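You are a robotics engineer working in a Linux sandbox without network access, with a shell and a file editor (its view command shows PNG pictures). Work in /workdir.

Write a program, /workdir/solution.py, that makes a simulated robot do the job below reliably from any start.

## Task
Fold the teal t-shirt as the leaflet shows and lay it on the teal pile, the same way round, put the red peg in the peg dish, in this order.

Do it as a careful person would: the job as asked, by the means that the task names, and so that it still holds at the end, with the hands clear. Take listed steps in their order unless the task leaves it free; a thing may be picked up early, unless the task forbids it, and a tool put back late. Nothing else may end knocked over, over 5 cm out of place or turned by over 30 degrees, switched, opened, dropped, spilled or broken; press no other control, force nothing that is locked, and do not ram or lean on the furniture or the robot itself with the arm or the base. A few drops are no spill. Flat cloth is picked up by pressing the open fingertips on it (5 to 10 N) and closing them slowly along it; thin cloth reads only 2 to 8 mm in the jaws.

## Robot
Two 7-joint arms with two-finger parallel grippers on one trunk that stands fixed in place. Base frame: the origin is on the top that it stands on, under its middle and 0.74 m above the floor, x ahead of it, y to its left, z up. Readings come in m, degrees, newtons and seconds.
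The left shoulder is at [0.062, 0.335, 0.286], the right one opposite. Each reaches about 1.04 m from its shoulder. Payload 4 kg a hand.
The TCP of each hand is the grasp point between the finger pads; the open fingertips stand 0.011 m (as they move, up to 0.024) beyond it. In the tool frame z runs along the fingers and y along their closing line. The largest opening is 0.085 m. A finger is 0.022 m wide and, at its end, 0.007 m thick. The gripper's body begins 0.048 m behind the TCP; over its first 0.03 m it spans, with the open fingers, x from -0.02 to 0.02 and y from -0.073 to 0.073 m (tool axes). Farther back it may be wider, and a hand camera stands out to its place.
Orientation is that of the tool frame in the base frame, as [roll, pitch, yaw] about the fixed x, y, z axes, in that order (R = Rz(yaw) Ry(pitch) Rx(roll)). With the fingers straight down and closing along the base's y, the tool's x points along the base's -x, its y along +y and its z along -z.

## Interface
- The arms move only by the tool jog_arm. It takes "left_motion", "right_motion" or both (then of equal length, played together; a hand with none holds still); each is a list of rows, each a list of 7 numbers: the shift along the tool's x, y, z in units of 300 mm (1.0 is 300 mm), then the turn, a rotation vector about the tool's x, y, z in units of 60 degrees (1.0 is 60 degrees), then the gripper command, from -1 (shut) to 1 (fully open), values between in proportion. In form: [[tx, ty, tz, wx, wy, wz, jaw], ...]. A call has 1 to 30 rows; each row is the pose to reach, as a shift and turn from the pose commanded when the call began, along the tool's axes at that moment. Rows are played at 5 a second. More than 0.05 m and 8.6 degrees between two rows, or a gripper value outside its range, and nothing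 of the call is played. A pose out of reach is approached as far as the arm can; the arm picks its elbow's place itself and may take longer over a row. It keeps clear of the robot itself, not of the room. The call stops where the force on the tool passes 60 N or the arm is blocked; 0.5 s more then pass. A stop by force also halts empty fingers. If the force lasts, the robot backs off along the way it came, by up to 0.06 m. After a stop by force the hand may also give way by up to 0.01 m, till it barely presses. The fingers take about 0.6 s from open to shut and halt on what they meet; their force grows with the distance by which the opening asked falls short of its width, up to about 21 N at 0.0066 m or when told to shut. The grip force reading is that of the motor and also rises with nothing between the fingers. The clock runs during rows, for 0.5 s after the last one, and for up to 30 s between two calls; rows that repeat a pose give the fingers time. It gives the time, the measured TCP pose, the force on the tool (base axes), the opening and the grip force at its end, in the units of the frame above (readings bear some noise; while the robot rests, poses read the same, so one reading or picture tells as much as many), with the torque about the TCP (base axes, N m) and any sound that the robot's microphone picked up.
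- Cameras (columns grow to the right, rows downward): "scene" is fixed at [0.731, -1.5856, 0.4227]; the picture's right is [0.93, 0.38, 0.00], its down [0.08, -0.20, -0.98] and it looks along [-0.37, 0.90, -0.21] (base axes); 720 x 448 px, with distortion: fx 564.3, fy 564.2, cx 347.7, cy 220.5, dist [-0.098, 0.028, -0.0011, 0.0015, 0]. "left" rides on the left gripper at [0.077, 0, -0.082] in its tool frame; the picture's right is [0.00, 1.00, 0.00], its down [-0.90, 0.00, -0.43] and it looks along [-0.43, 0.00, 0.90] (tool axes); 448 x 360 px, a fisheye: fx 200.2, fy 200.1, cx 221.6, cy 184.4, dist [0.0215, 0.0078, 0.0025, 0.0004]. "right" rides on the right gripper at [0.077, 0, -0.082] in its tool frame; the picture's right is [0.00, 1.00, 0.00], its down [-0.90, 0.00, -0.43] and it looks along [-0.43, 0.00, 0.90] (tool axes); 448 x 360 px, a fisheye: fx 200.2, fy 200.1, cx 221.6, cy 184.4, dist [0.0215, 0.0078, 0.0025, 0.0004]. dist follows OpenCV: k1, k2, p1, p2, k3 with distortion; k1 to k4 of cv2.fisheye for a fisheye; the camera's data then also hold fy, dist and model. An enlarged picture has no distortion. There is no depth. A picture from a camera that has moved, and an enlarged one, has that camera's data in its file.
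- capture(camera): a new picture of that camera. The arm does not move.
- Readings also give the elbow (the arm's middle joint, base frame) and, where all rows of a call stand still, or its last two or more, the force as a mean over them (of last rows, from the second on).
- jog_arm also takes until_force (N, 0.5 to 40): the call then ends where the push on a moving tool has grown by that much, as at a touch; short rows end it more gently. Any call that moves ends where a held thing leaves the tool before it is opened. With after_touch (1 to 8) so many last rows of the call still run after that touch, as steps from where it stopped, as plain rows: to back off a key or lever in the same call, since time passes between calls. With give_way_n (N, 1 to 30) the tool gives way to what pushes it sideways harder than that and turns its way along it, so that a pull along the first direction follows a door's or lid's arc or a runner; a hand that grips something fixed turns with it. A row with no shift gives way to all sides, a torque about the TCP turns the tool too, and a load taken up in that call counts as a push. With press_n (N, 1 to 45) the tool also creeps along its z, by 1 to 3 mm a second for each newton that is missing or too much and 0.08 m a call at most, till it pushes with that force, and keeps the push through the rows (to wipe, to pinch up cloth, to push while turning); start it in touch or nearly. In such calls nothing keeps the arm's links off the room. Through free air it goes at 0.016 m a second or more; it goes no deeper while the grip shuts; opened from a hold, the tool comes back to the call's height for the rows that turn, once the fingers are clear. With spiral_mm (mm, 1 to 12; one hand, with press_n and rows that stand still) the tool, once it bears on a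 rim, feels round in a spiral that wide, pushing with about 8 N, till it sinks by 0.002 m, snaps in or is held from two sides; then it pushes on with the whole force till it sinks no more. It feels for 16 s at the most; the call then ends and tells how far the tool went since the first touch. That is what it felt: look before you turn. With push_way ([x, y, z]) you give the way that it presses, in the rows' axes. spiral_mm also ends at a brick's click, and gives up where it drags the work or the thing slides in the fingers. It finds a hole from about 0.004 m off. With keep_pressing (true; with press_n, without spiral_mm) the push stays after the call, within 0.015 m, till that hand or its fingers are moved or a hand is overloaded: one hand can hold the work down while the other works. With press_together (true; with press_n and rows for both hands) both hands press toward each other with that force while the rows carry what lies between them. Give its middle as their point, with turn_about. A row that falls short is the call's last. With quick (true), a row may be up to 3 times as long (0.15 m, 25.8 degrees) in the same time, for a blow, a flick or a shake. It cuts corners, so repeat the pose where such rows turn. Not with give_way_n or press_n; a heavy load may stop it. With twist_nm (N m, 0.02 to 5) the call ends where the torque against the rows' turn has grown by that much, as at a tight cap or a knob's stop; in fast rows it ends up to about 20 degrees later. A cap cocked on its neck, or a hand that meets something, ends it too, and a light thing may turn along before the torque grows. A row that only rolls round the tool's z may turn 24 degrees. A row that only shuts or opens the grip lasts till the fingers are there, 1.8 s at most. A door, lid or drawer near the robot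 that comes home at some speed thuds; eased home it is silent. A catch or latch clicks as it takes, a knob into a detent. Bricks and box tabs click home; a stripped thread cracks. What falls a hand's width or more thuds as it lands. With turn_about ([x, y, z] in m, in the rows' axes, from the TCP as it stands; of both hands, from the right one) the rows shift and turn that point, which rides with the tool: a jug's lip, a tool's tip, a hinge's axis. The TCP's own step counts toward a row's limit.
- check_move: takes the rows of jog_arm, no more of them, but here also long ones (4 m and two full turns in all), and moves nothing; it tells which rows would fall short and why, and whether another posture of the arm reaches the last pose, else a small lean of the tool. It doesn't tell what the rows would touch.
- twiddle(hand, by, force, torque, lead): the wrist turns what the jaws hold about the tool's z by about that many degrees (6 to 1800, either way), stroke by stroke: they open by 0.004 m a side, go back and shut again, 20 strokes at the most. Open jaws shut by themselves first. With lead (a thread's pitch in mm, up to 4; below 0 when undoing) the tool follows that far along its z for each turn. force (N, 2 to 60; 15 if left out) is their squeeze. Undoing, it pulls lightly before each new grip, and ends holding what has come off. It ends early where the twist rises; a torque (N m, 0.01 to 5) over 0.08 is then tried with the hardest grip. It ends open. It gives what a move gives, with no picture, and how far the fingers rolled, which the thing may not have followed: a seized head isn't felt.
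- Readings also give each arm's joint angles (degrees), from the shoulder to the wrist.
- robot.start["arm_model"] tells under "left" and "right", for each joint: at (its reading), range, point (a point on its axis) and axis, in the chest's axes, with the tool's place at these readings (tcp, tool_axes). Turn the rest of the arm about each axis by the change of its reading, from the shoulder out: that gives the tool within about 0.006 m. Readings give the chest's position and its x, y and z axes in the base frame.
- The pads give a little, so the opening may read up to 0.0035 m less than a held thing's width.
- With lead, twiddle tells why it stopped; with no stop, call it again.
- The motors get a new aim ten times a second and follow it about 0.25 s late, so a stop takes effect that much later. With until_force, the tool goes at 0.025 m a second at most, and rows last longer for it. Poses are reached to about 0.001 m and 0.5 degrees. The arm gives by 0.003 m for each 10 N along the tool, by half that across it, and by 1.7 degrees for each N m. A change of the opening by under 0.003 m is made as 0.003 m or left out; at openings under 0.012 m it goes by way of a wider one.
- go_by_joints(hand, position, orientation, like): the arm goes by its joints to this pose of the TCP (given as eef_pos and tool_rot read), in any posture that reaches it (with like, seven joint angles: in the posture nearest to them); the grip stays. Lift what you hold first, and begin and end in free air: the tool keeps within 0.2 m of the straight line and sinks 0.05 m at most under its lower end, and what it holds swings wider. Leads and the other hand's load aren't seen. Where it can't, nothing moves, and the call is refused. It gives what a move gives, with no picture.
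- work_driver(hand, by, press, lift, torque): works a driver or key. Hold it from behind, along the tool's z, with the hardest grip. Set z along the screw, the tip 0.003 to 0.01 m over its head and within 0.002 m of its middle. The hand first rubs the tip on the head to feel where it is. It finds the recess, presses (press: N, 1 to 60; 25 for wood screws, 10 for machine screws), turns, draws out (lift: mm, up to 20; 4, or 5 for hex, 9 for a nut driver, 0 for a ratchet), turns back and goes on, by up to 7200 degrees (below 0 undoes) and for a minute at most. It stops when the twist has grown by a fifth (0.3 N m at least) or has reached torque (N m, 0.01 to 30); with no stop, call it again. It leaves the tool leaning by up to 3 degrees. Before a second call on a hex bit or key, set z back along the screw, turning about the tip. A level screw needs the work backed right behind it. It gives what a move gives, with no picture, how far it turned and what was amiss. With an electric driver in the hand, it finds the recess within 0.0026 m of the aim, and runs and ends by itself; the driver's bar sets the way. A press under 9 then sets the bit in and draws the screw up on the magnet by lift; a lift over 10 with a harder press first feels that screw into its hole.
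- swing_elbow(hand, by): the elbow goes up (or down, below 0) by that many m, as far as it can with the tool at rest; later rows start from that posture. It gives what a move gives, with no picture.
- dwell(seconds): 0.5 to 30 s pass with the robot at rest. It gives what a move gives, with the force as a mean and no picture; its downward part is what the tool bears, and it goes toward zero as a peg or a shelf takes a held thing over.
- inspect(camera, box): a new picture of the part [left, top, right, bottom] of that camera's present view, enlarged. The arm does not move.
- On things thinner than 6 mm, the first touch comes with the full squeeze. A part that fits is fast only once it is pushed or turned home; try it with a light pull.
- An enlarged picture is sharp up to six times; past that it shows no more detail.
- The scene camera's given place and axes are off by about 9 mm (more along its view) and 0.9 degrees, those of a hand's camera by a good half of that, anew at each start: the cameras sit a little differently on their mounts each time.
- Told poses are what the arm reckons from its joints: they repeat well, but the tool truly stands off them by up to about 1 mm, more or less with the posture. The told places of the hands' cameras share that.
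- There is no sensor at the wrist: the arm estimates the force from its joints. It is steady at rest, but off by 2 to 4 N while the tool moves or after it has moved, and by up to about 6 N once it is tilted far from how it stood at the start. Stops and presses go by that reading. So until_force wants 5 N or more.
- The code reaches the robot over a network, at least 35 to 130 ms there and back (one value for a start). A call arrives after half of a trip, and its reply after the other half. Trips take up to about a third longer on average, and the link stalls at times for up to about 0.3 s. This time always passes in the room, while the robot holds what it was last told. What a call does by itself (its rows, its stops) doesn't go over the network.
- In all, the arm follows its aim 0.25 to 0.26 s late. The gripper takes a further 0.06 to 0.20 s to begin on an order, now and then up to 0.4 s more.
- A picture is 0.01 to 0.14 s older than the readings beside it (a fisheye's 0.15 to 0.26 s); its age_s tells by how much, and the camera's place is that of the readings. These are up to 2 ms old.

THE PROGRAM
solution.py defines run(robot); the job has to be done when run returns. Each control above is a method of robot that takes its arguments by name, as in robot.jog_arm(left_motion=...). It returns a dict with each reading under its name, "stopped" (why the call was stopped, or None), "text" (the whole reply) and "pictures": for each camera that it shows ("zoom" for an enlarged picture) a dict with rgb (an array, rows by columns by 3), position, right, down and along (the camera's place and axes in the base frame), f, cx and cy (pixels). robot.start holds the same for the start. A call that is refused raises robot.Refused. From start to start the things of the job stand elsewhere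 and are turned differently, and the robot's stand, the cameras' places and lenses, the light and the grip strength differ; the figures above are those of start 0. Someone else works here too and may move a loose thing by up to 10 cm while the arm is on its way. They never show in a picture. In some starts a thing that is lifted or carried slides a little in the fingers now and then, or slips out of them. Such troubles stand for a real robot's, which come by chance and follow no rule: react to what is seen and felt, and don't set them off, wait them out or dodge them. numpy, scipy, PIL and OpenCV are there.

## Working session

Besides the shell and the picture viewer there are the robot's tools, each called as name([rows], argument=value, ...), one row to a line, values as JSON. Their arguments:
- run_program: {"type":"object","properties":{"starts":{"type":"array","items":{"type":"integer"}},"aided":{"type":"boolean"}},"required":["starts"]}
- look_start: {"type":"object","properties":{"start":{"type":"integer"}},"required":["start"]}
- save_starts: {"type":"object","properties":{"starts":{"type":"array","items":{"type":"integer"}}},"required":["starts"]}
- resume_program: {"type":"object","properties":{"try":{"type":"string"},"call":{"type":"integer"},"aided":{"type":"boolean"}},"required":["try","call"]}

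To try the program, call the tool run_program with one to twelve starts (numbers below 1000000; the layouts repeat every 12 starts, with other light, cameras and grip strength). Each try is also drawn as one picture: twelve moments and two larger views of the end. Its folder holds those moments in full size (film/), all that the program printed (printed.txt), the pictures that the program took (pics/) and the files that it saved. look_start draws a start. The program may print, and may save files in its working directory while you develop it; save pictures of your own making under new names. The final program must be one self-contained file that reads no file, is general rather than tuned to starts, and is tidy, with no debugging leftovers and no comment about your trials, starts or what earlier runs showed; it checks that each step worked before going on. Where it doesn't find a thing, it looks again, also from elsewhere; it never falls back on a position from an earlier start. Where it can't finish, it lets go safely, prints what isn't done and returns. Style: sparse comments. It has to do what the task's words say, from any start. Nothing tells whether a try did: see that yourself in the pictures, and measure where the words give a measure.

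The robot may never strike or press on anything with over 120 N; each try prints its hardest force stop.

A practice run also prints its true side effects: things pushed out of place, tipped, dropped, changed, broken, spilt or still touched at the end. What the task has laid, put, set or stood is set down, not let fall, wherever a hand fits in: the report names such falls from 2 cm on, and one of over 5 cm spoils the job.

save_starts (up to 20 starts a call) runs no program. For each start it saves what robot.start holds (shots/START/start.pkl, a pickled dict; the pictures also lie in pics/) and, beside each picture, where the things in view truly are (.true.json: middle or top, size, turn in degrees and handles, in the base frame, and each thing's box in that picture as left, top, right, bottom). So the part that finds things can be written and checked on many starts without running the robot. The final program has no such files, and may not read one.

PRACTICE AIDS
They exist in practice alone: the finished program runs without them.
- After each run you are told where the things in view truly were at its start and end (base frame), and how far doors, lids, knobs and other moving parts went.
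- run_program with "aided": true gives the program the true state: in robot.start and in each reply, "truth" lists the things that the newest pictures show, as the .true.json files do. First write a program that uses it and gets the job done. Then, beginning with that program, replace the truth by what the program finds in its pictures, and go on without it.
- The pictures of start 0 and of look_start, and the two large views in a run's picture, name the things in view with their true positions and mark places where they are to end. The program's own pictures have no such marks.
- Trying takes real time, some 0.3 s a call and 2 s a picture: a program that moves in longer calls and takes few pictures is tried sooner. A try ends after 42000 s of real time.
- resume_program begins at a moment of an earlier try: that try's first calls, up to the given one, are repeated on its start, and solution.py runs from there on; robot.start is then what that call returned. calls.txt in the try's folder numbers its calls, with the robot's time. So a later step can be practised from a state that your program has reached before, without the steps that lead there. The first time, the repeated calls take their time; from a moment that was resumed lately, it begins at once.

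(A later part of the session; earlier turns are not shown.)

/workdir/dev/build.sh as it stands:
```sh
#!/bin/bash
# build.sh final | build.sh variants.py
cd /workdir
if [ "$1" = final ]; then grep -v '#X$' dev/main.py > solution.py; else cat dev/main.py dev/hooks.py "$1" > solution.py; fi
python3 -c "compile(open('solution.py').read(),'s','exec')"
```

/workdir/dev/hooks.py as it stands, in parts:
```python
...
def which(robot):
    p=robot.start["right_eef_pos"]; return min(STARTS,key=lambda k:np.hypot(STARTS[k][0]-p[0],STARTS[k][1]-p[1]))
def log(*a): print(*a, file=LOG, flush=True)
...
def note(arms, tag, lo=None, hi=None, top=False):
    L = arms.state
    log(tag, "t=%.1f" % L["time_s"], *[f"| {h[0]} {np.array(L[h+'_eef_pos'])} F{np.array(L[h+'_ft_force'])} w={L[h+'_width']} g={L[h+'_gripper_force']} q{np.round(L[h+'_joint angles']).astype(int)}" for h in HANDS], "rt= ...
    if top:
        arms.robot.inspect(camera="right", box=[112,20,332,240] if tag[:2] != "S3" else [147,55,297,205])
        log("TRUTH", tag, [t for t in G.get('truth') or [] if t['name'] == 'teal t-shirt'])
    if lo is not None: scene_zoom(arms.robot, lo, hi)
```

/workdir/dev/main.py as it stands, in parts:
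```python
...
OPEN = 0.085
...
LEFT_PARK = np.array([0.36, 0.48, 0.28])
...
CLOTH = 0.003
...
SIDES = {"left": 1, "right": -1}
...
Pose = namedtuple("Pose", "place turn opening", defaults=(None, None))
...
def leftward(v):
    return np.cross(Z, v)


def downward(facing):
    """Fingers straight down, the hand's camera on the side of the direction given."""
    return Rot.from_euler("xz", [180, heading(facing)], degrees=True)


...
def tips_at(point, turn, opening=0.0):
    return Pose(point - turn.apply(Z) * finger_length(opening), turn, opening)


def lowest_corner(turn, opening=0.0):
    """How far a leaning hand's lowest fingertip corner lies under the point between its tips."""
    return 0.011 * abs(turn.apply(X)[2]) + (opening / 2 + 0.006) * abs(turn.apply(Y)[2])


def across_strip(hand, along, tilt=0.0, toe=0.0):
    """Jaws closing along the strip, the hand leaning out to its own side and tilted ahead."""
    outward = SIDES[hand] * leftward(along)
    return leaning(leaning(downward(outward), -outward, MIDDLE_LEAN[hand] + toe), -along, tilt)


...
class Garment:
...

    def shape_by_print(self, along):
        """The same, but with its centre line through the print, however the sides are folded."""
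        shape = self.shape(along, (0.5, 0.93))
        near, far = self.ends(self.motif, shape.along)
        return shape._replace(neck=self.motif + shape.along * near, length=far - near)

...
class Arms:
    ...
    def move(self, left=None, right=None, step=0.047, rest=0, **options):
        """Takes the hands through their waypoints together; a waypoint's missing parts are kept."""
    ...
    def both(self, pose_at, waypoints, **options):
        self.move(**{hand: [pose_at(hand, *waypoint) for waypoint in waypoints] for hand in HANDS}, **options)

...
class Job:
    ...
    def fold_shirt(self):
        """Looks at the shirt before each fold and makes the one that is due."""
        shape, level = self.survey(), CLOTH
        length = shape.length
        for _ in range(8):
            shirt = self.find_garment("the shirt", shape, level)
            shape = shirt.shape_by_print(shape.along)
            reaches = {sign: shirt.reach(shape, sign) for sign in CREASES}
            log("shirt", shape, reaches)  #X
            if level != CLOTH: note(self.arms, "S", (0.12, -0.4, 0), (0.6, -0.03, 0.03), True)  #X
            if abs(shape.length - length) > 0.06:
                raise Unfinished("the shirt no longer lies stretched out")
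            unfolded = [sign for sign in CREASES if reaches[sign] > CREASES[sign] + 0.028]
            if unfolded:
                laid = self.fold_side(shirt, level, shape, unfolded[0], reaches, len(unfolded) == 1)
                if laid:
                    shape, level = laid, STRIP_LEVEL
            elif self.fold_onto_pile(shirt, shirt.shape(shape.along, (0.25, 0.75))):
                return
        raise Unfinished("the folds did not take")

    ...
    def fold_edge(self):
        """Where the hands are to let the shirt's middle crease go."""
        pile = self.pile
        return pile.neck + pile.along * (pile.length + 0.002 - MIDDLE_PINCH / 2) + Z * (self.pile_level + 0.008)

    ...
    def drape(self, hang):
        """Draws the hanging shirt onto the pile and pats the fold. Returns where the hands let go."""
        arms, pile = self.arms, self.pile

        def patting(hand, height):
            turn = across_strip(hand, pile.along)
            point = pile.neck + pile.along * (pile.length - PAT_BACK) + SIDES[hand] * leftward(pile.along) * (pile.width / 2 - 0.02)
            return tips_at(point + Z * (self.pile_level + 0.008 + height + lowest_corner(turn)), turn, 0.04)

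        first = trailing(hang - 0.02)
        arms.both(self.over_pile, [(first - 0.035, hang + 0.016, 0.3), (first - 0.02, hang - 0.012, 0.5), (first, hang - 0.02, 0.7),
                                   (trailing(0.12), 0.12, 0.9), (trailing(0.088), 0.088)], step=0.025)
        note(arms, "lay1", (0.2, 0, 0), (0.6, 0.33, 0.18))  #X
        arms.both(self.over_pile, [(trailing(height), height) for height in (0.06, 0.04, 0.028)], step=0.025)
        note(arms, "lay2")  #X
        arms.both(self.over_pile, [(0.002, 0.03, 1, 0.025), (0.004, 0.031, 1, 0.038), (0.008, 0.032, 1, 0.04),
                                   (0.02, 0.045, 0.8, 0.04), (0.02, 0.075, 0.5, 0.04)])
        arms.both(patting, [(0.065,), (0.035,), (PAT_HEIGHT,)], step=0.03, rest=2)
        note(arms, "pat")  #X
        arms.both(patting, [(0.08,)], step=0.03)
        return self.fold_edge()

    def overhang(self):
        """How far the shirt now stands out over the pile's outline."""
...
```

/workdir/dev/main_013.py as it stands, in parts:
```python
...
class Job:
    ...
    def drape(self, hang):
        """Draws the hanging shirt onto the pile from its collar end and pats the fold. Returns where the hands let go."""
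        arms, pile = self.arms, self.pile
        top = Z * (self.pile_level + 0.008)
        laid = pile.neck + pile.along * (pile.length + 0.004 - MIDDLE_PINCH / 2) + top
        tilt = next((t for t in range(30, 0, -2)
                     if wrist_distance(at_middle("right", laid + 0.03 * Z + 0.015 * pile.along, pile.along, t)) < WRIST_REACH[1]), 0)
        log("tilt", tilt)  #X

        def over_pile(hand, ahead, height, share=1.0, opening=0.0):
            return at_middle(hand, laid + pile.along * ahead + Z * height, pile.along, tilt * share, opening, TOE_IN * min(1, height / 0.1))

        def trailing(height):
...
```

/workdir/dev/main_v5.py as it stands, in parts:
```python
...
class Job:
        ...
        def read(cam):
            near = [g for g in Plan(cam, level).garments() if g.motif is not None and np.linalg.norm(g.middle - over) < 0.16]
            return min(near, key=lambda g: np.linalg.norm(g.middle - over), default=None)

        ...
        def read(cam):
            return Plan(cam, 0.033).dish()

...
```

View /workdir/pics/z.png

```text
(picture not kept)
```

```bash
cd /workdir/dev; for k in 12 13 17 22; do grep -E "^(TRUTH S |low|shut)" ../runs/013_start$k/log.txt | cut -c1-330; echo; done; sed -n 1,60p kin.py
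```

```text
shut t=35.2 | l [ 0.2261 -0.2205  0.0266] F[-2.1  2.8  9.9] w=0.004 g=30.2 q[ 75  53   3  78  -4  49 -65] | r [ 0.5542 -0.2496  0.0265] F[-1.1  2.9  8.8] w=0.0051 g=30.1 q[-24  65 -64  94  65  64 -63] rt=319
low t=41.0 | l [ 0.2043 -0.1103  0.0359] F[ 0.  -1.6 -0.6] w=0.004 g=30.1 q[ 49  40 -22 126 -18  -8 -44] | r [ 0.5395 -0.111   0.0364] F[-1.4 -0.7 -0.4] w=0.0048 g=29.6 q[ 13  69 -54  72  64  89 -72] rt=677
TRUTH S [{'name': 'teal t-shirt', 'centre': [0.357, -0.213, 0.005], 'corners': [[0.587, -0.346, 0.004], [0.586, -0.097, 0.004], [0.164, -0.099, 0.017], [0.239, -0.428, 0.003]], 'top_z': 0.023, 'own_corners': [[0.587, -0.346, 0.004], [0.586, -0.167, 0.001], [0.247, -0.25, 0.001], [0.239, -0.428, 0.003]], 'lies_open': 0.76, 'neck'
shut t=58.3 | l [ 0.2171 -0.2466  0.0265] F[-2.  -4.1  8.7] w=0.0051 g=6.9 q[ 78  55   8  73  -8  52 -69] | r [ 0.539  -0.2449  0.0266] F[-1.2 -3.3  9. ] w=0.004 g=7.5 q[-26  68 -69  97  69  68 -63] rt=981
low t=64.1 | l [ 0.2153 -0.2536  0.0402] F[ 0.   1.6 -1. ] w=0.0051 g=6.3 q[ 79  55   7  70  -7  56 -70] | r [ 0.5392 -0.2707  0.0343] F[-1.7 -0.3 -2. ] w=0.004 g=6.5 q[-53  91 -86  94  58  62 -31] rt=1251
TRUTH S [{'name': 'teal t-shirt', 'centre': [0.355, -0.187, 0.007], 'corners': [[0.582, -0.276, 0.01], [0.584, -0.097, 0.002], [0.169, -0.1, 0.001], [0.159, -0.264, 0.014]], 'top_z': 0.023, 'own_corners': [[0.583, -0.212, 0.002], [0.585, -0.167, 0.002], [0.243, -0.25, 0.001], [0.244, -0.142, 0.004]], 'lies_open': 0.51, 'neck': [
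shut t=90.4 | l [ 0.3489 -0.147   0.0295] F[1.3 1.2 9.7] w=0.0072 g=14.5 q[ 76  50  35  98 -58  41 -97] | r [ 0.347  -0.2268  0.0282] F[ 2.5 -0.4 10.3] w=0.0072 g=12.4 q[ -40   49  -45  136   32    8 -116] rt=1609

shut t=35.9 | l [ 0.2139 -0.2527  0.0267] F[ 0.9  4.6 10.4] w=0.0043 g=9.7 q[ 68  57 -15  70  15  55 -85] | r [ 0.5444 -0.2484  0.0265] F[-0.9  4.1  9.1] w=0.0039 g=29.9 q[-25  66 -65  96  66  65 -60] rt=318
low t=41.1 | l [ 0.2052 -0.1097  0.0379] F[ 2.   1.8 -0.3] w=0.0043 g=9.7 q[ 53  39 -15 126  17  -7 -80] | r [ 0.5396 -0.1109  0.036 ] F[-1.9  0.9  0.3] w=0.0039 g=30.0 q[ 12  69 -54  72  65  90 -72] rt=657
TRUTH S [{'name': 'teal t-shirt', 'centre': [0.354, -0.214, 0.005], 'corners': [[0.586, -0.345, 0.003], [0.581, -0.098, 0.004], [0.159, -0.103, 0.015], [0.239, -0.43, 0.002]], 'top_z': 0.023, 'own_corners': [[0.586, -0.345, 0.003], [0.582, -0.169, 0.002], [0.241, -0.251, 0.001], [0.239, -0.43, 0.002]], 'lies_open': 0.77, 'neck':
shut t=56.1 | l [ 0.2124 -0.2463  0.0268] F[ 0.7 -2.6  8.8] w=0.0047 g=29.3 q[ 70  55  -9  73  10  52 -81] | r [ 0.5357 -0.2478  0.0264] F[-0.9 -0.3  8.3] w=0.0047 g=6.2 q[-26  68 -70  97  70  68 -64] rt=961
low t=60.6 | l [ 0.2095 -0.2556  0.04  ] F[0.5 0.8 2.6] w=0.0047 g=29.7 q[ 71  56  -9  69   8  56 -80] | r [ 0.5369 -0.2752  0.0341] F[ 1.4 -0.2 -0.6] w=0.0043 g=4.8 q[-54  91 -86  95  58  62 -31] rt=1189
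TRUTH S [{'name': 'teal t-shirt', 'centre': [0.351, -0.19, 0.007], 'corners': [[0.576, -0.285, 0.012], [0.58, -0.099, 0.003], [0.164, -0.101, 0.001], [0.156, -0.265, 0.021]], 'top_z': 0.024, 'own_corners': [[0.579, -0.221, 0.002], [0.579, -0.17, 0.002], [0.238, -0.249, 0.001], [0.24, -0.137, 0.005]], 'lies_open': 0.54, 'neck': [
shut t=87.1 | l [ 0.3412 -0.1434  0.0297] F[3.2 0.7 8.3] w=0.0086 g=16.2 q[ 75  49  33  99 -56  39 -99] | r [ 0.3392 -0.2389  0.0299] F[ 4.4  1.1 12.8] w=0.0074 g=19.7 q[ -43   49  -45  137   30    9 -111] rt=1550

shut t=32.8 | l [ 0.2109 -0.2221  0.026 ] F[1.1 3.  8.7] w=0.0044 g=7.6 q[ 67  54 -15  78  16  50 -82] | r [ 0.5368 -0.2425  0.0267] F[1.1 3.9 8.1] w=0.0044 g=11.2 q[-24  64 -62  97  64  62 -64] rt=310
low t=38.6 | l [ 0.205  -0.1111  0.0365] F[ 2.2 -0.6  0.7] w=0.0044 g=7.4 q[ 55  39 -14 126  17  -8 -81] | r [ 0.5371 -0.1098  0.0365] F[-0.5  0.3  1.6] w=0.0044 g=11.3 q[ 13  69 -53  72  64  89 -72] rt=677
TRUTH S [{'name': 'teal t-shirt', 'centre': [0.352, -0.213, 0.004], 'corners': [[0.583, -0.341, 0.002], [0.578, -0.095, 0.004], [0.157, -0.098, 0.008], [0.239, -0.43, 0.002]], 'top_z': 0.022, 'own_corners': [[0.583, -0.341, 0.002], [0.58, -0.165, 0.002], [0.244, -0.255, 0.001], [0.239, -0.43, 0.002]], 'lies_open': 0.78, 'neck': 
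shut t=53.9 | l [ 0.2129 -0.2458  0.0261] F[ 0.1 -3.1  7.8] w=0.0047 g=34.8 q[ 70  55 -10  73  10  51 -83] | r [ 0.5297 -0.2395  0.0267] F[-1.6 -2.8 10. ] w=0.004 g=7.8 q[-25  67 -68  98  68  66 -63] rt=984
low t=59.8 | l [ 0.209  -0.2548  0.0398] F[ 1.  -1.3 -0.7] w=0.0047 g=34.9 q[ 71  56  -9  69   9  56 -82] | r [ 0.5323 -0.2643  0.0336] F[-0.3  1.6 -1.6] w=0.004 g=6.8 q[-53  89 -84  95  56  60 -30] rt=1267
TRUTH S [{'name': 'teal t-shirt', 'centre': [0.35, -0.189, 0.007], 'corners': [[0.576, -0.273, 0.013], [0.578, -0.097, 0.007], [0.162, -0.101, 0.006], [0.16, -0.274, 0.007]], 'top_z': 0.024, 'own_corners': [[0.579, -0.21, 0.002], [0.579, -0.167, 0.002], [0.242, -0.256, 0.001], [0.241, -0.136, 0.005]], 'lies_open': 0.5, 'neck': [
shut t=87.3 | l [ 0.3417 -0.143   0.0295] F[ 3.8 -0.1  8.8] w=0.0072 g=21.4 q[ 74  48  30 100 -56  37 -98] | r [ 0.3407 -0.2367  0.0291] F[ 4.3  1.6 11.8] w=0.0068 g=16.3 q[ -43   49  -45  136   30    9 -111] rt=1606

shut t=32.5 | l [ 0.2043 -0.2286  0.0273] F[0.5 3.4 8.2] w=0.006 g=4.1 q[ 74  53  -3  77   2  49 -76] | r [ 0.5319 -0.2291  0.0267] F[1.2 2.4 9.5] w=0.0071 g=5.0 q[-22  63 -62  98  64  61 -63] rt=297
low t=38.3 | l [ 0.2041 -0.1106  0.0369] F[ 2.1 -1.5 -1. ] w=0.0039 g=26.7 q[ 52  39 -18 126  -2  -8 -62] | r [ 0.5388 -0.1107  0.0377] F[-0.1  0.4  0.1] w=0.0069 g=3.8 q[ 13  68 -52  72  63  88 -72] rt=660
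TRUTH S [{'name': 'teal t-shirt', 'centre': [0.352, -0.215, 0.005], 'corners': [[0.586, -0.343, 0.002], [0.579, -0.096, 0.003], [0.155, -0.107, 0.016], [0.242, -0.434, 0.002]], 'top_z': 0.021, 'own_corners': [[0.586, -0.343, 0.002], [0.58, -0.167, 0.001], [0.242, -0.234, 0.004], [0.242, -0.434, 0.002]], 'lies_open': 0.77, 'neck'
shut t=53.5 | l [ 0.2121 -0.2513  0.0272] F[ 0.2 -5.1  9.9] w=0.0076 g=4.6 q[ 74  55  -1  72   1  52 -76] | r [ 0.5314 -0.2497  0.0265] F[ 0.5 -3.   9.7] w=0.0064 g=6.0 q[-26  66 -67  98  68  66 -62] rt=953
low t=58.6 | l [ 0.2096 -0.2599  0.04  ] F[1.4 0.3 0.1] w=0.0044 g=26.4 q[ 75  56  -1  68   0  56 -76] | r [ 0.5312 -0.2743  0.0339] F[ 0.8  1.4 -0.3] w=0.0048 g=26.8 q[-54  89 -84  96  56  60 -30] rt=1212
TRUTH S [{'name': 'teal t-shirt', 'centre': [0.351, -0.193, 0.007], 'corners': [[0.577, -0.286, 0.009], [0.579, -0.096, 0.002], [0.155, -0.118, 0.016], [0.158, -0.271, 0.02]], 'top_z': 0.025, 'own_corners': [[0.581, -0.23, 0.002], [0.578, -0.167, 0.002], [0.241, -0.255, 0.001], [0.241, -0.145, 0.005]], 'lies_open': 0.53, 'neck':
shut t=85.4 | l [ 0.3388 -0.1557  0.0302] F[ 4.5 -0.6  9.4] w=0.0087 g=11.3 q[  75   49   30   98  -54   37 -103] | r [ 0.3382 -0.236   0.0297] F[ 4.2  0.  11.6] w=0.0071 g=23.8 q[ -43   49  -45  137   28    9 -109] rt=1589

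import numpy as np
SH={'left':np.array([0.062,0.335,0.286]),'right':np.array([0.062,-0.335,0.286])}
A,B,T=0.4208,0.3143,0.31
def segd(p,q,r,s):
    t=np.linspace(0,1,12)[:,None]; a=p+(q-p)*t; d=s-r
    k=np.clip((a-r)@d/(d@d),0,1)[:,None]
    return np.linalg.norm(a-r-k*d,axis=1).min()
def arm(h,p,R,swivel=0):
    z=R.apply([0,0,1]); W=p-z*T; S=SH[h]; d=np.linalg.norm(W-S); e=(W-S)/d
    dd=np.clip(d,0.243,0.734); a=(A*A-B*B+dd*dd)/(2*dd); r=np.sqrt(max(A*A-a*a,0))
    up=np.array([0,0,1.])-e*e[2]; up/=np.linalg.norm(up); sd=np.cross(e,up)
    E=S+e*a+r*(up*np.cos(np.radians(swivel))+sd*np.sin(np.radians(swivel)))
    f=(W-E)/np.linalg.norm(W-E); q6=np.degrees(np.arccos(f@z))
    x=R.apply([1,0,0]); y=R.apply([0,1,0])
    caps=[(S*[1,1,0],S,0.048,'base'),(S,E,0.055,'upper'),(E,W,0.045,'fore'),(W,p-z*0.09,0.045,'wrist'),(p-z*0.07-y*0.04,p-z*0.07+y*0.04,0.025,'body'),(p-z*0.05,p+z*0.015,0.013,'fing'),(p-z*0.11+x*0.04,p-z*0.085+x*0.08,0.02,'cam')]
    return dict(d=d,q6=q6,caps=caps,W=W,E=E)
def check(poses,tag=''):
    M={h:arm(h,np.array(v[0],float),v[1]) for h,v in poses.items()}
    s=tag
    for h,m in M.items():
        own=min(segd(c[0],c[1],m['caps'][0][0],m['caps'][0][1])-c[2]-0.048 for c in m['caps'][3:])
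        low=min(min(c[0][2],c[1][2])-c[2] for c in (m['caps'][3],m['caps'][4],m['caps'][6]))
        s+=f" | {h[0]} p{np.round(poses[h][0],3)} d={m['d']:.3f}{'!' if not 0.25<m['d']<0.725 else ''} q6={m['q6']:.0f}{'!' if m['q6']>114 else ''} own={own:.2f} low={low:.3f}"
    if len(M)==2:
        c=min((segd(a[0],a[1],b[0],b[1])-a[2]-b[2],a[3],b[3]) for a in M['left']['caps'] for b in M['right']['caps'])
        s+=f" | gap {c[0]:.3f} {c[1]}-{c[2]}{' !!' if c[0]<0.02 else ''}"
    print(s)
import pickle
from scipy.spatial.transform import Rotation as Rot
from scipy.optimize import least_squares
AM=pickle.load(open('/workdir/shots/0/start.pkl','rb'))['arm_model']
def fk(h,q):
    m=AM[h]; R=np.eye(3); t=np.zeros(3); pts=[]
    for a,p,ax,qq in zip(m['at'],m['point'],m['axis'],q):
        p=np.array(p); pts.append(R@p+t+[0,0,0.2858])
        Q=Rot.from_rotvec(np.array(ax)/np.linalg.norm(ax)*np.radians(qq-a)).as_matrix()
        t=t+R@(p-Q@p); R=R@Q
    return R@np.array(m['tcp'])+t+[0,0,0.2858], Rot.from_matrix(R@np.array(m['tool_axes']).T), pts
def ik(h,p,R,swivel,q0=None):
    E=arm(h,np.array(p,float),R,swivel)['E']
    def f(q):
        a,b,pts=fk(h,q); return np.r_[a-p,(b.inv()*R).as_rotvec()*0.3,(pts[3]-E)*0.05]
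    best=None
    for q7 in(-120,0,120):
      for s in (-1,1):
        r=least_squares(f,[0,40,s*30,80,0,60,q7],bounds=([-175,0,-175,2,-175,0,-175],[175,126,175,145,175,117,175]))
        if best is None or r.cost<best.cost: best=r
    return best.x.round(0),best.cost,E.round(2)
```

```bash
cd /workdir/dev; python3 - <<'E'
s=open('main.py').read()
def rep(a,b):
    global s
    assert s.count(a)==1,(s.count(a),a); s=s.replace(a,b)
rep('''    def shape_by_print(self, along):
        """The same, but with its centre line through the print, however the sides are folded."""
        shape = self.shape(along, (0.5, 0.93))
''','''    def shape_by_print(self, along, span):
        """The same, but with its centre line through the print, however the sides are folded."""
        shape = self.shape(along, span)
''')
rep('shirt.shape_by_print(shape.along)','shirt.shape_by_print(shape.along, (0.5, 0.93))')
rep('shirt.shape(shape.along, (0.25, 0.75))','shirt.shape_by_print(shape.along, (0.25, 0.75))')
rep('pile.length + 0.002 -','pile.length + 0.004 -')
rep('        note(arms, "lay1", (0.2, 0, 0), (0.6, 0.33, 0.18))  #X\n','')
rep('            if level != CLOTH: note(self.arms, "S", (0.12, -0.4, 0), (0.6, -0.03, 0.03), True)  #X\n','            log("TRUTH S", [t for t in G.get("truth") or [] if t["name"] == "teal t-shirt"])  #X\n')
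open('main.py','w').write(s)
E
cat > v8.py <<'E'
def variant(robot, job):
    k = which(robot); V = {}
    V["MIDDLE_SPREAD"] = [0.040, 0.044][k % 2]
    V["TOE_IN"] = [3, 6][k // 2 % 2]
    V["CREASES"] = {1: 0.082, -1: [0.079, 0.082, 0.084][k // 4]}
    globals().update(V); log(k, V, robot.start["right_eef_pos"])

    def second_pat():
        arms, pile = job.arms, job.pile
        middle = job.fold_edge()
        def patting(hand, height, apart=0.0):
            turn = across_strip(hand, pile.along)
            point = pile.neck + pile.along * 0.045 + SIDES[hand] * leftward(pile.along) * (pile.width / 2 - 0.025 + apart)
            return tips_at(point + Z * (job.pile_level + 0.008 + height + lowest_corner(turn)), turn, 0.04)
        arms.move(right=Pose(middle + [-0.12, -0.14, 0.22], downward(X - Y)))
        arms.move(left=[Pose(middle + [-0.08, 0.16, 0.2], downward(X + Y)), patting("left", 0.1)], right=[Pose(middle + [-0.12, -0.14, 0.2]), patting("right", 0.1)])
        arms.both(patting, [(0.065,), (0.04,), (0.011,)], step=0.03, rest=2)
        note(arms, "pat2")
        arms.both(patting, [(0.09,)], step=0.03)
        arms.move(left=[Pose(middle + [0, 0.15, 0.2], downward(X + Y), OPEN), Pose(LEFT_PARK, downward(X))],
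                  right=[Pose(middle + [-0.08, -0.12, 0.2], downward(X - Y), OPEN), Pose(middle + [-0.1, -0.08, 0.27], downward(X))])
        job.overhang()
    job.stow_peg = second_pat
E
./build.sh dev/v8.py; python3 fake.py 12 14 23,v 2>&1 | grep -E '!|sim|Not|Error|laid' | cut -c1-200 | tail -30; cat log.txt | head -3 | cut -c1-200
```

```text
   laid [0.087 0.04 ]
12 sim 109 calls 43 cpu 2.5 on pile True peg-dish [ 0.107 -0.162] held {} unused set()
   laid [0.087 0.04 ]
14 sim 110 calls 43 cpu 2.4 on pile True peg-dish [-0.028 -0.181] held {} unused set()
  10  5 | l p[ 0.207 -0.284  0.172] d=0.610 q6=58 own=0.51 low=0.208 | r p[ 0.539 -0.285  0.172] d=0.524 q6=61 own=0.39 low=0.208 | gap -0.016 fore-upper !!
  10  6 | l p[ 0.205 -0.296  0.185] d=0.616 q6=58 own=0.52 low=0.220 | r p[ 0.537 -0.296  0.185] d=0.527 q6=63 own=0.39 low=0.220 | gap -0.019 fore-upper !!
  16  4 | l p[ 0.211 -0.262  0.022] d=0.617 q6=55 own=0.50 low=0.067 | r p[ 0.532 -0.262  0.022] d=0.478 q6=35 own=0.38 low=0.067 | gap -0.005 fore-upper !!
  17  5 | l p[ 0.211 -0.247  0.024] d=0.603 q6=53 own=0.49 low=0.069 | r p[ 0.532 -0.247  0.024] d=0.481 q6=36 own=0.39 low=0.069 | gap 0.002 fore-upper !!
  17 11 | l p[ 0.211 -0.237  0.024] d=0.593 q6=52 own=0.48 low=0.069 | r p[ 0.532 -0.237  0.024] d=0.483 q6=36 own=0.39 low=0.069 | gap 0.007 fore-upper !!
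  20  5 | l p[ 0.209 -0.304  0.074] d=0.663 q6=69 own=0.54 low=0.119 | r p[ 0.534 -0.31   0.073] d=0.483 q6=45 own=0.38 low=0.104 | gap -0.032 fore-upper !!
  20  7 | l p[ 0.209 -0.289  0.134] d=0.660 q6=73 own=0.53 low=0.179 | r p[ 0.534 -0.291  0.134] d=0.498 q6=51 own=0.38 low=0.176 | gap -0.044 fore-upper !!
   laid [0.087 0.044]
23,v sim 109 calls 43 cpu 2.6 on pile True peg-dish [-0.057 -0.183] held {} unused set()
0 {'MIDDLE_SPREAD': 0.04, 'TOE_IN': 3, 'CREASES': {1: 0.082, -1: 0.079}} [0.425, -0.3395, 0.2909]
mount [-0.0002 -0.0002 -0.0001 -0.0003  0.0003  0.0001] {'hem': array([ 0.5954, -0.3143,  0.003 ]), 'neck': array([ 0.1645, -0.2729,  0.003 ]), 'pile': array([0.4385, 0.1742, 0.0331]), 'shirt': array(
shirt Shape(neck=array([ 0.1645, -0.2729,  0.    ]), along=array([ 0.9953, -0.0964,  0.    ]), length=np.float64(0.433215842792055), width=np.float64(0.332118397070626)) {1: np.float64(0.2532246649185
```

run_program(starts=[12,13,14,15,16,17,18,19,20,21,22,23], aided=true)

```text
start 12: the program ran to its end; ended at 124 s after 62 calls; force stops 0; side effects: none; picture: runs/015_start12/film.png
truly, at the start (base frame, m): teal t-shirt middle [0.366, -0.292, 0.002], its own corners (two of the hem, then the upper outer ends) [[0.581, -0.48, 0.002], [0.612, -0.149, -0.001], [0.275, -0.031, 0.003], [0.228, -0.533, 0.003]], the middle of its top edge [0.164, -0.273, 0.002], 100% lying open; red peg middle [0.178, 0.017, 0.008], turned 166.0 degrees; peg dish middle [0.071, 0.179, 0.018], turned 102.0 degrees; folded teal t-shirt middle [0.396, 0.166, 0.031], turned 101.0 degrees; folded teal t-shirt middle [0.385, 0.153, 0.01], turned 99.0 degrees
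truly, at the end (base frame, m): teal t-shirt middle [0.403, 0.173, 0.055], its own corners (two of the hem, then the upper outer ends) [[0.308, 0.122, 0.051], [0.295, 0.172, 0.049], [0.374, 0.167, 0.049], [0.339, 0.219, 0.06]], the middle of its top edge [0.295, 0.151, 0.046], 27% lying open; red peg middle [0.178, 0.017, 0.008], turned 166.0 degrees; peg dish middle [0.071, 0.179, 0.018], turned 102.0 degrees; folded teal t-shirt middle [0.396, 0.166, 0.031], turned 101.0 degrees; folded teal t-shirt middle [0.385, 0.153, 0.01], turned 99.0 degrees

start 13: the program ran to its end; ended at 123 s after 62 calls; force stops 0; side effects: none; picture: runs/015_start13/film.png
truly, at the start (base frame, m): teal t-shirt middle [0.36, -0.309, 0.002], its own corners (two of the hem, then the upper outer ends) [[0.593, -0.473, 0.002], [0.59, -0.14, 0.002], [0.243, -0.058, 0.003], [0.248, -0.563, 0.003]], the middle of its top edge [0.157, -0.311, 0.002], 100% lying open; red peg middle [0.248, 0.06, 0.008], turned 9.0 degrees; peg dish middle [0.181, 0.198, 0.018], turned -110.0 degrees; folded teal t-shirt middle [0.459, 0.154, 0.031], turned 90.0 degrees; folded teal t-shirt middle [0.449, 0.151, 0.01], turned 87.0 degrees
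truly, at the end (base frame, m): teal t-shirt middle [0.468, 0.16, 0.054], its own corners (two of the hem, then the upper outer ends) [[0.36, 0.108, 0.046], [0.367, 0.182, 0.056], [0.414, 0.129, 0.053], [0.425, 0.215, 0.055]], the middle of its top edge [0.36, 0.158, 0.049], 28% lying open; red peg middle [0.248, 0.06, 0.008], turned 9.0 degrees; peg dish middle [0.181, 0.198, 0.018], turned -110.0 degrees; folded teal t-shirt middle [0.459, 0.154, 0.031], turned 90.0 degrees; folded teal t-shirt middle [0.449, 0.151, 0.01], turned 87.0 degrees

start 14: the program ran to its end; ended at 125 s after 62 calls; force stops 0; side effects: none; picture: runs/015_start14/film.png
truly, at the start (base frame, m): teal t-shirt middle [0.35, -0.302, 0.002], its own corners (two of the hem, then the upper outer ends) [[0.584, -0.465, 0.002], [0.578, -0.132, 0.002], [0.231, -0.052, 0.003], [0.24, -0.556, 0.003]], the middle of its top edge [0.147, -0.306, 0.002], 100% lying open; red peg middle [0.135, -0.026, 0.008], turned -19.0 degrees; peg dish middle [0.163, 0.155, 0.018], turned 121.0 degrees; folded teal t-shirt middle [0.42, 0.159, 0.031], turned 116.0 degrees; folded teal t-shirt middle [0.413, 0.154, 0.01], turned 113.0 degrees; washing basket middle [0.39, -0.71, 0.03], turned 90.0 degrees; leaflet middle [0.035, -0.644, 0.133], turned 90.0 degrees
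truly, at the end (base frame, m): teal t-shirt middle [0.428, 0.168, 0.054], its own corners (two of the hem, then the upper outer ends) [[0.345, 0.094, 0.046], [0.337, 0.138, 0.047], [0.377, 0.167, 0.06], [0.379, 0.204, 0.055]], the middle of its top edge [0.33, 0.11, 0.047], 26% lying open; red peg middle [0.135, -0.026, 0.008], turned -19.0 degrees; peg dish middle [0.163, 0.155, 0.018], turned 121.0 degrees; folded teal t-shirt middle [0.42, 0.16, 0.031], turned 116.0 degrees; folded teal t-shirt middle [0.413, 0.154, 0.01], turned 113.0 degrees

start 15: the program ran to its end; ended at 124 s after 62 calls; force stops 0; side effects: none; picture: runs/015_start15/film.png
truly, at the start (base frame, m): teal t-shirt middle [0.358, -0.275, 0.002], its own corners (two of the hem, then the upper outer ends) [[0.583, -0.45, 0.002], [0.595, -0.117, 0.002], [0.253, -0.019, 0.002], [0.234, -0.523, 0.003]], the middle of its top edge [0.155, -0.267, 0.002], 100% lying open; red peg middle [0.165, 0.018, 0.008], turned 167.0 degrees; peg dish middle [0.098, 0.151, 0.018], turned 89.0 degrees; folded teal t-shirt middle [0.429, 0.189, 0.031], turned 95.0 degrees; folded teal t-shirt middle [0.417, 0.182, 0.01], turned 92.0 degrees; washing basket middle [0.39, -0.71, 0.03], turned 90.0 degrees
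truly, at the end (base frame, m): teal t-shirt middle [0.436, 0.197, 0.054], its own corners (two of the hem, then the upper outer ends) [[0.331, 0.166, 0.053], [0.335, 0.204, 0.055], [0.385, 0.19, 0.049], [0.394, 0.253, 0.055]], the middle of its top edge [0.326, 0.184, 0.052], 27% lying open; red peg middle [0.165, 0.018, 0.008], turned 167.0 degrees; peg dish middle [0.098, 0.151, 0.018], turned 89.0 degrees; folded teal t-shirt middle [0.429, 0.189, 0.031], turned 95.0 degrees; folded teal t-shirt middle [0.417, 0.182, 0.01], turned 92.0 degrees

start 16: the program ran to its end; ended at 119 s after 62 calls; force stops 0; side effects: none; picture: runs/015_start16/film.png
truly, at the start (base frame, m): teal t-shirt middle [0.345, -0.292, 0.002], its own corners (two of the hem, then the upper outer ends) [[0.574, -0.461, 0.002], [0.578, -0.128, 0.002], [0.233, -0.038, 0.003], [0.227, -0.543, 0.003]], the middle of its top edge [0.142, -0.289, 0.002], 100% lying open; red peg middle [0.086, -0.051, 0.008], turned -90.0 degrees; peg dish middle [0.068, 0.19, 0.018], turned 79.0 degrees; washing basket middle [0.39, -0.71, 0.03], turned 90.0 degrees; folded teal t-shirt middle [0.387, 0.129, 0.031], turned 68.0 degrees; folded teal t-shirt middle [0.378, 0.125, 0.01], turned 66.0 degrees
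truly, at the end (base frame, m): teal t-shirt middle [0.393, 0.126, 0.054], its own corners (two of the hem, then the upper outer ends) [[0.282, 0.125, 0.052], [0.306, 0.192, 0.054], [0.332, 0.114, 0.059], [0.359, 0.185, 0.055]], the middle of its top edge [0.291, 0.165, 0.051], 28% lying open; red peg middle [0.086, -0.051, 0.008], turned -90.0 degrees; peg dish middle [0.068, 0.19, 0.018], turned 79.0 degrees; folded teal t-shirt middle [0.387, 0.129, 0.031], turned 68.0 degrees; folded teal t-shirt middle [0.378, 0.125, 0.01], turned 66.0 degrees

start 17: the program ran to its end; ended at 123 s after 62 calls; force stops 0; side effects: none; picture: runs/015_start17/film.png
truly, at the start (base frame, m): teal t-shirt middle [0.352, -0.29, 0.002], its own corners (two of the hem, then the upper outer ends) [[0.571, -0.472, 0.002], [0.594, -0.139, 0.002], [0.255, -0.03, 0.003], [0.22, -0.534, 0.003]], the middle of its top edge [0.149, -0.276, 0.002], 100% lying open; red peg middle [0.313, 0.0, 0.008], turned -156.0 degrees; peg dish middle [0.103, 0.147, 0.018], turned 175.0 degrees; folded teal t-shirt middle [0.413, 0.186, 0.031], turned 90.0 degrees; folded teal t-shirt middle [0.403, 0.183, 0.01], turned 88.0 degrees; washing basket middle [0.39, -0.71, 0.03], turned 90.0 degrees
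truly, at the end (base frame, m): teal t-shirt middle [0.418, 0.191, 0.054], its own corners (two of the hem, then the upper outer ends) [[0.311, 0.153, 0.054], [0.315, 0.212, 0.053], [0.373, 0.167, 0.047], [0.373, 0.245, 0.055]], the middle of its top edge [0.309, 0.182, 0.053], 27% lying open; red peg middle [0.313, 0.0, 0.008], turned -156.0 degrees; peg dish middle [0.103, 0.147, 0.018], turned 175.0 degrees; folded teal t-shirt middle [0.413, 0.186, 0.031], turned 90.0 degrees; folded teal t-shirt middle [0.403, 0.183, 0.01], turned 88.0 degrees

start 18: the program ran to its end; ended at 120 s after 62 calls; force stops 0; side effects: none; picture: runs/015_start18/film.png
truly, at the start (base frame, m): teal t-shirt middle [0.35, -0.308, 0.002], its own corners (two of the hem, then the upper outer ends) [[0.585, -0.47, 0.002], [0.578, -0.137, 0.002], [0.23, -0.058, 0.003], [0.24, -0.563, 0.003]], the middle of its top edge [0.147, -0.312, 0.002], 100% lying open; red peg middle [0.225, 0.048, 0.008], turned 59.0 degrees; peg dish middle [0.2, 0.234, 0.018], turned -22.0 degrees; folded teal t-shirt middle [0.445, 0.158, 0.031], turned 93.0 degrees; folded teal t-shirt middle [0.433, 0.152, 0.01], turned 91.0 degrees
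truly, at the end (base frame, m): teal t-shirt middle [0.454, 0.162, 0.053], its own corners (two of the hem, then the upper outer ends) [[0.347, 0.104, 0.053], [0.346, 0.18, 0.052], [0.419, 0.124, 0.047], [0.41, 0.21, 0.055]], the middle of its top edge [0.344, 0.16, 0.05], 28% lying open; red peg middle [0.225, 0.048, 0.008], turned 59.0 degrees; peg dish middle [0.2, 0.234, 0.018], turned -22.0 degrees; folded teal t-shirt middle [0.445, 0.158, 0.031], turned 93.0 degrees; folded teal t-shirt middle [0.433, 0.152, 0.01], turned 91.0 degrees

start 19: the program ran to its end; ended at 119 s after 62 calls; force stops 0; side effects: none; picture: runs/015_start19/film.png
truly, at the start (base frame, m): teal t-shirt middle [0.345, -0.269, 0.002], its own corners (two of the hem, then the upper outer ends) [[0.574, -0.439, 0.002], [0.579, -0.106, 0.002], [0.234, -0.015, 0.003], [0.226, -0.519, 0.003]], the middle of its top edge [0.142, -0.266, 0.002], 100% lying open; red peg middle [0.047, 0.095, 0.008], turned 101.0 degrees; peg dish middle [0.22, 0.175, 0.018], turned 90.0 degrees; folded teal t-shirt middle [0.446, 0.162, 0.031], turned 98.0 degrees; folded teal t-shirt middle [0.435, 0.153, 0.01], turned 95.0 degrees; washing basket middle [0.39, -0.71, 0.03], turned 90.0 degrees
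truly, at the end (base frame, m): teal t-shirt middle [0.452, 0.164, 0.053], its own corners (two of the hem, then the upper outer ends) [[0.356, 0.126, 0.051], [0.345, 0.175, 0.051], [0.408, 0.165, 0.047], [0.407, 0.205, 0.054]], the middle of its top edge [0.344, 0.143, 0.05], 27% lying open; red peg middle [0.047, 0.095, 0.008], turned 101.0 degrees; peg dish middle [0.22, 0.175, 0.018], turned 90.0 degrees; folded teal t-shirt middle [0.446, 0.162, 0.031], turned 98.0 degrees; folded teal t-shirt middle [0.435, 0.153, 0.01], turned 95.0 degrees

start 20: the program ran to its end; ended at 127 s after 62 calls; force stops 0; side effects: none; picture: runs/015_start20/film.png
truly, at the start (base frame, m): teal t-shirt middle [0.344, -0.289, 0.002], its own corners (two of the hem, then the upper outer ends) [[0.576, -0.455, 0.002], [0.575, -0.122, 0.002], [0.229, -0.037, 0.003], [0.229, -0.542, 0.003]], the middle of its top edge [0.141, -0.289, 0.002], 100% lying open; red peg middle [0.152, 0.009, 0.008], turned -81.0 degrees; peg dish middle [0.055, 0.164, 0.018], turned 47.0 degrees; folded teal t-shirt middle [0.421, 0.088, 0.031], turned 76.0 degrees; folded teal t-shirt middle [0.412, 0.088, 0.01], turned 73.0 degrees; washing basket middle [0.39, -0.71, 0.03], turned 90.0 degrees
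truly, at the end (base frame, m): teal t-shirt middle [0.428, 0.09, 0.053], its own corners (two of the hem, then the upper outer ends) [[0.303, 0.06, 0.049], [0.332, 0.141, 0.053], [0.389, 0.103, 0.047], [0.404, 0.153, 0.055]], the middle of its top edge [0.321, 0.112, 0.048], 28% lying open; red peg middle [0.152, 0.009, 0.008], turned -81.0 degrees; peg dish middle [0.055, 0.164, 0.018], turned 47.0 degrees; folded teal t-shirt middle [0.421, 0.088, 0.031], turned 76.0 degrees; folded teal t-shirt middle [0.412, 0.088, 0.01], turned 73.0 degrees

start 21: the program ran to its end; ended at 128 s after 62 calls; force stops 0; side effects: none; picture: runs/015_start21/film.png
truly, at the start (base frame, m): teal t-shirt middle [0.344, -0.261, 0.002], its own corners (two of the hem, then the upper outer ends) [[0.571, -0.433, 0.002], [0.579, -0.1, 0.002], [0.235, -0.006, 0.003], [0.223, -0.51, 0.003]], the middle of its top edge [0.141, -0.256, 0.002], 100% lying open; red peg middle [0.307, -0.002, 0.008], turned 155.0 degrees; peg dish middle [0.086, 0.128, 0.018], turned -4.0 degrees; folded teal t-shirt middle [0.44, 0.178, 0.031], turned 84.0 degrees; folded teal t-shirt middle [0.43, 0.181, 0.01], turned 81.0 degrees
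truly, at the end (base frame, m): teal t-shirt middle [0.448, 0.177, 0.054], its own corners (two of the hem, then the upper outer ends) [[0.332, 0.142, 0.049], [0.343, 0.215, 0.051], [0.408, 0.187, 0.046], [0.409, 0.232, 0.055]], the middle of its top edge [0.341, 0.188, 0.049], 27% lying open; red peg middle [0.307, -0.002, 0.008], turned 155.0 degrees; peg dish middle [0.086, 0.128, 0.018], turned -4.0 degrees; folded teal t-shirt middle [0.44, 0.178, 0.031], turned 84.0 degrees; folded teal t-shirt middle [0.43, 0.181, 0.01], turned 81.0 degrees

start 22: the program ran to its end; ended at 123 s after 62 calls; force stops 0; side effects: none; picture: runs/015_start22/film.png
truly, at the start (base frame, m): teal t-shirt middle [0.35, -0.287, 0.002], its own corners (two of the hem, then the upper outer ends) [[0.58, -0.456, 0.002], [0.583, -0.123, 0.002], [0.237, -0.034, 0.003], [0.233, -0.538, 0.003]], the middle of its top edge [0.147, -0.285, 0.002], 100% lying open; red peg middle [0.097, -0.041, 0.008], turned 148.0 degrees; peg dish middle [0.17, 0.187, 0.018], turned -64.0 degrees; folded teal t-shirt middle [0.423, 0.194, 0.031], turned 77.0 degrees; folded teal t-shirt middle [0.414, 0.195, 0.01], turned 74.0 degrees; washing basket middle [0.39, -0.71, 0.03], turned 90.0 degrees
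truly, at the end (base frame, m): teal t-shirt middle [0.433, 0.197, 0.054], its own corners (two of the hem, then the upper outer ends) [[0.305, 0.15, 0.046], [0.333, 0.242, 0.056], [0.406, 0.195, 0.059], [0.42, 0.265, 0.055]], the middle of its top edge [0.328, 0.222, 0.052], 28% lying open; red peg middle [0.097, -0.041, 0.008], turned 148.0 degrees; peg dish middle [0.17, 0.187, 0.018], turned -64.0 degrees; folded teal t-shirt middle [0.423, 0.194, 0.031], turned 77.0 degrees; folded teal t-shirt middle [0.414, 0.195, 0.01], turned 74.0 degrees

start 23: the program ran to its end; ended at 122 s after 62 calls; force stops 0; side effects: none; picture: runs/015_start23/film.png
truly, at the start (base frame, m): teal t-shirt middle [0.363, -0.275, 0.002], its own corners (two of the hem, then the upper outer ends) [[0.588, -0.45, 0.002], [0.6, -0.117, 0.002], [0.258, -0.019, 0.003], [0.239, -0.523, 0.003]], the middle of its top edge [0.16, -0.267, 0.002], 100% lying open; red peg middle [0.109, -0.014, 0.008], turned 178.0 degrees; peg dish middle [0.166, 0.169, 0.018], turned 99.0 degrees; folded teal t-shirt middle [0.433, 0.152, 0.031], turned 107.0 degrees; folded teal t-shirt middle [0.423, 0.14, 0.01], turned 104.0 degrees; washing basket middle [0.39, -0.71, 0.03], turned 90.0 degrees
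truly, at the end (base frame, m): teal t-shirt middle [0.44, 0.158, 0.055], its own corners (two of the hem, then the upper outer ends) [[0.349, 0.114, 0.049], [0.339, 0.141, 0.052], [0.402, 0.14, 0.057], [0.401, 0.194, 0.054]], the middle of its top edge [0.336, 0.116, 0.046], 27% lying open; red peg middle [0.109, -0.014, 0.008], turned 178.0 degrees; peg dish middle [0.166, 0.169, 0.018], turned 99.0 degrees; folded teal t-shirt middle [0.433, 0.152, 0.031], turned 107.0 degrees; folded teal t-shirt middle [0.423, 0.14, 0.01], turned 104.0 degrees
```

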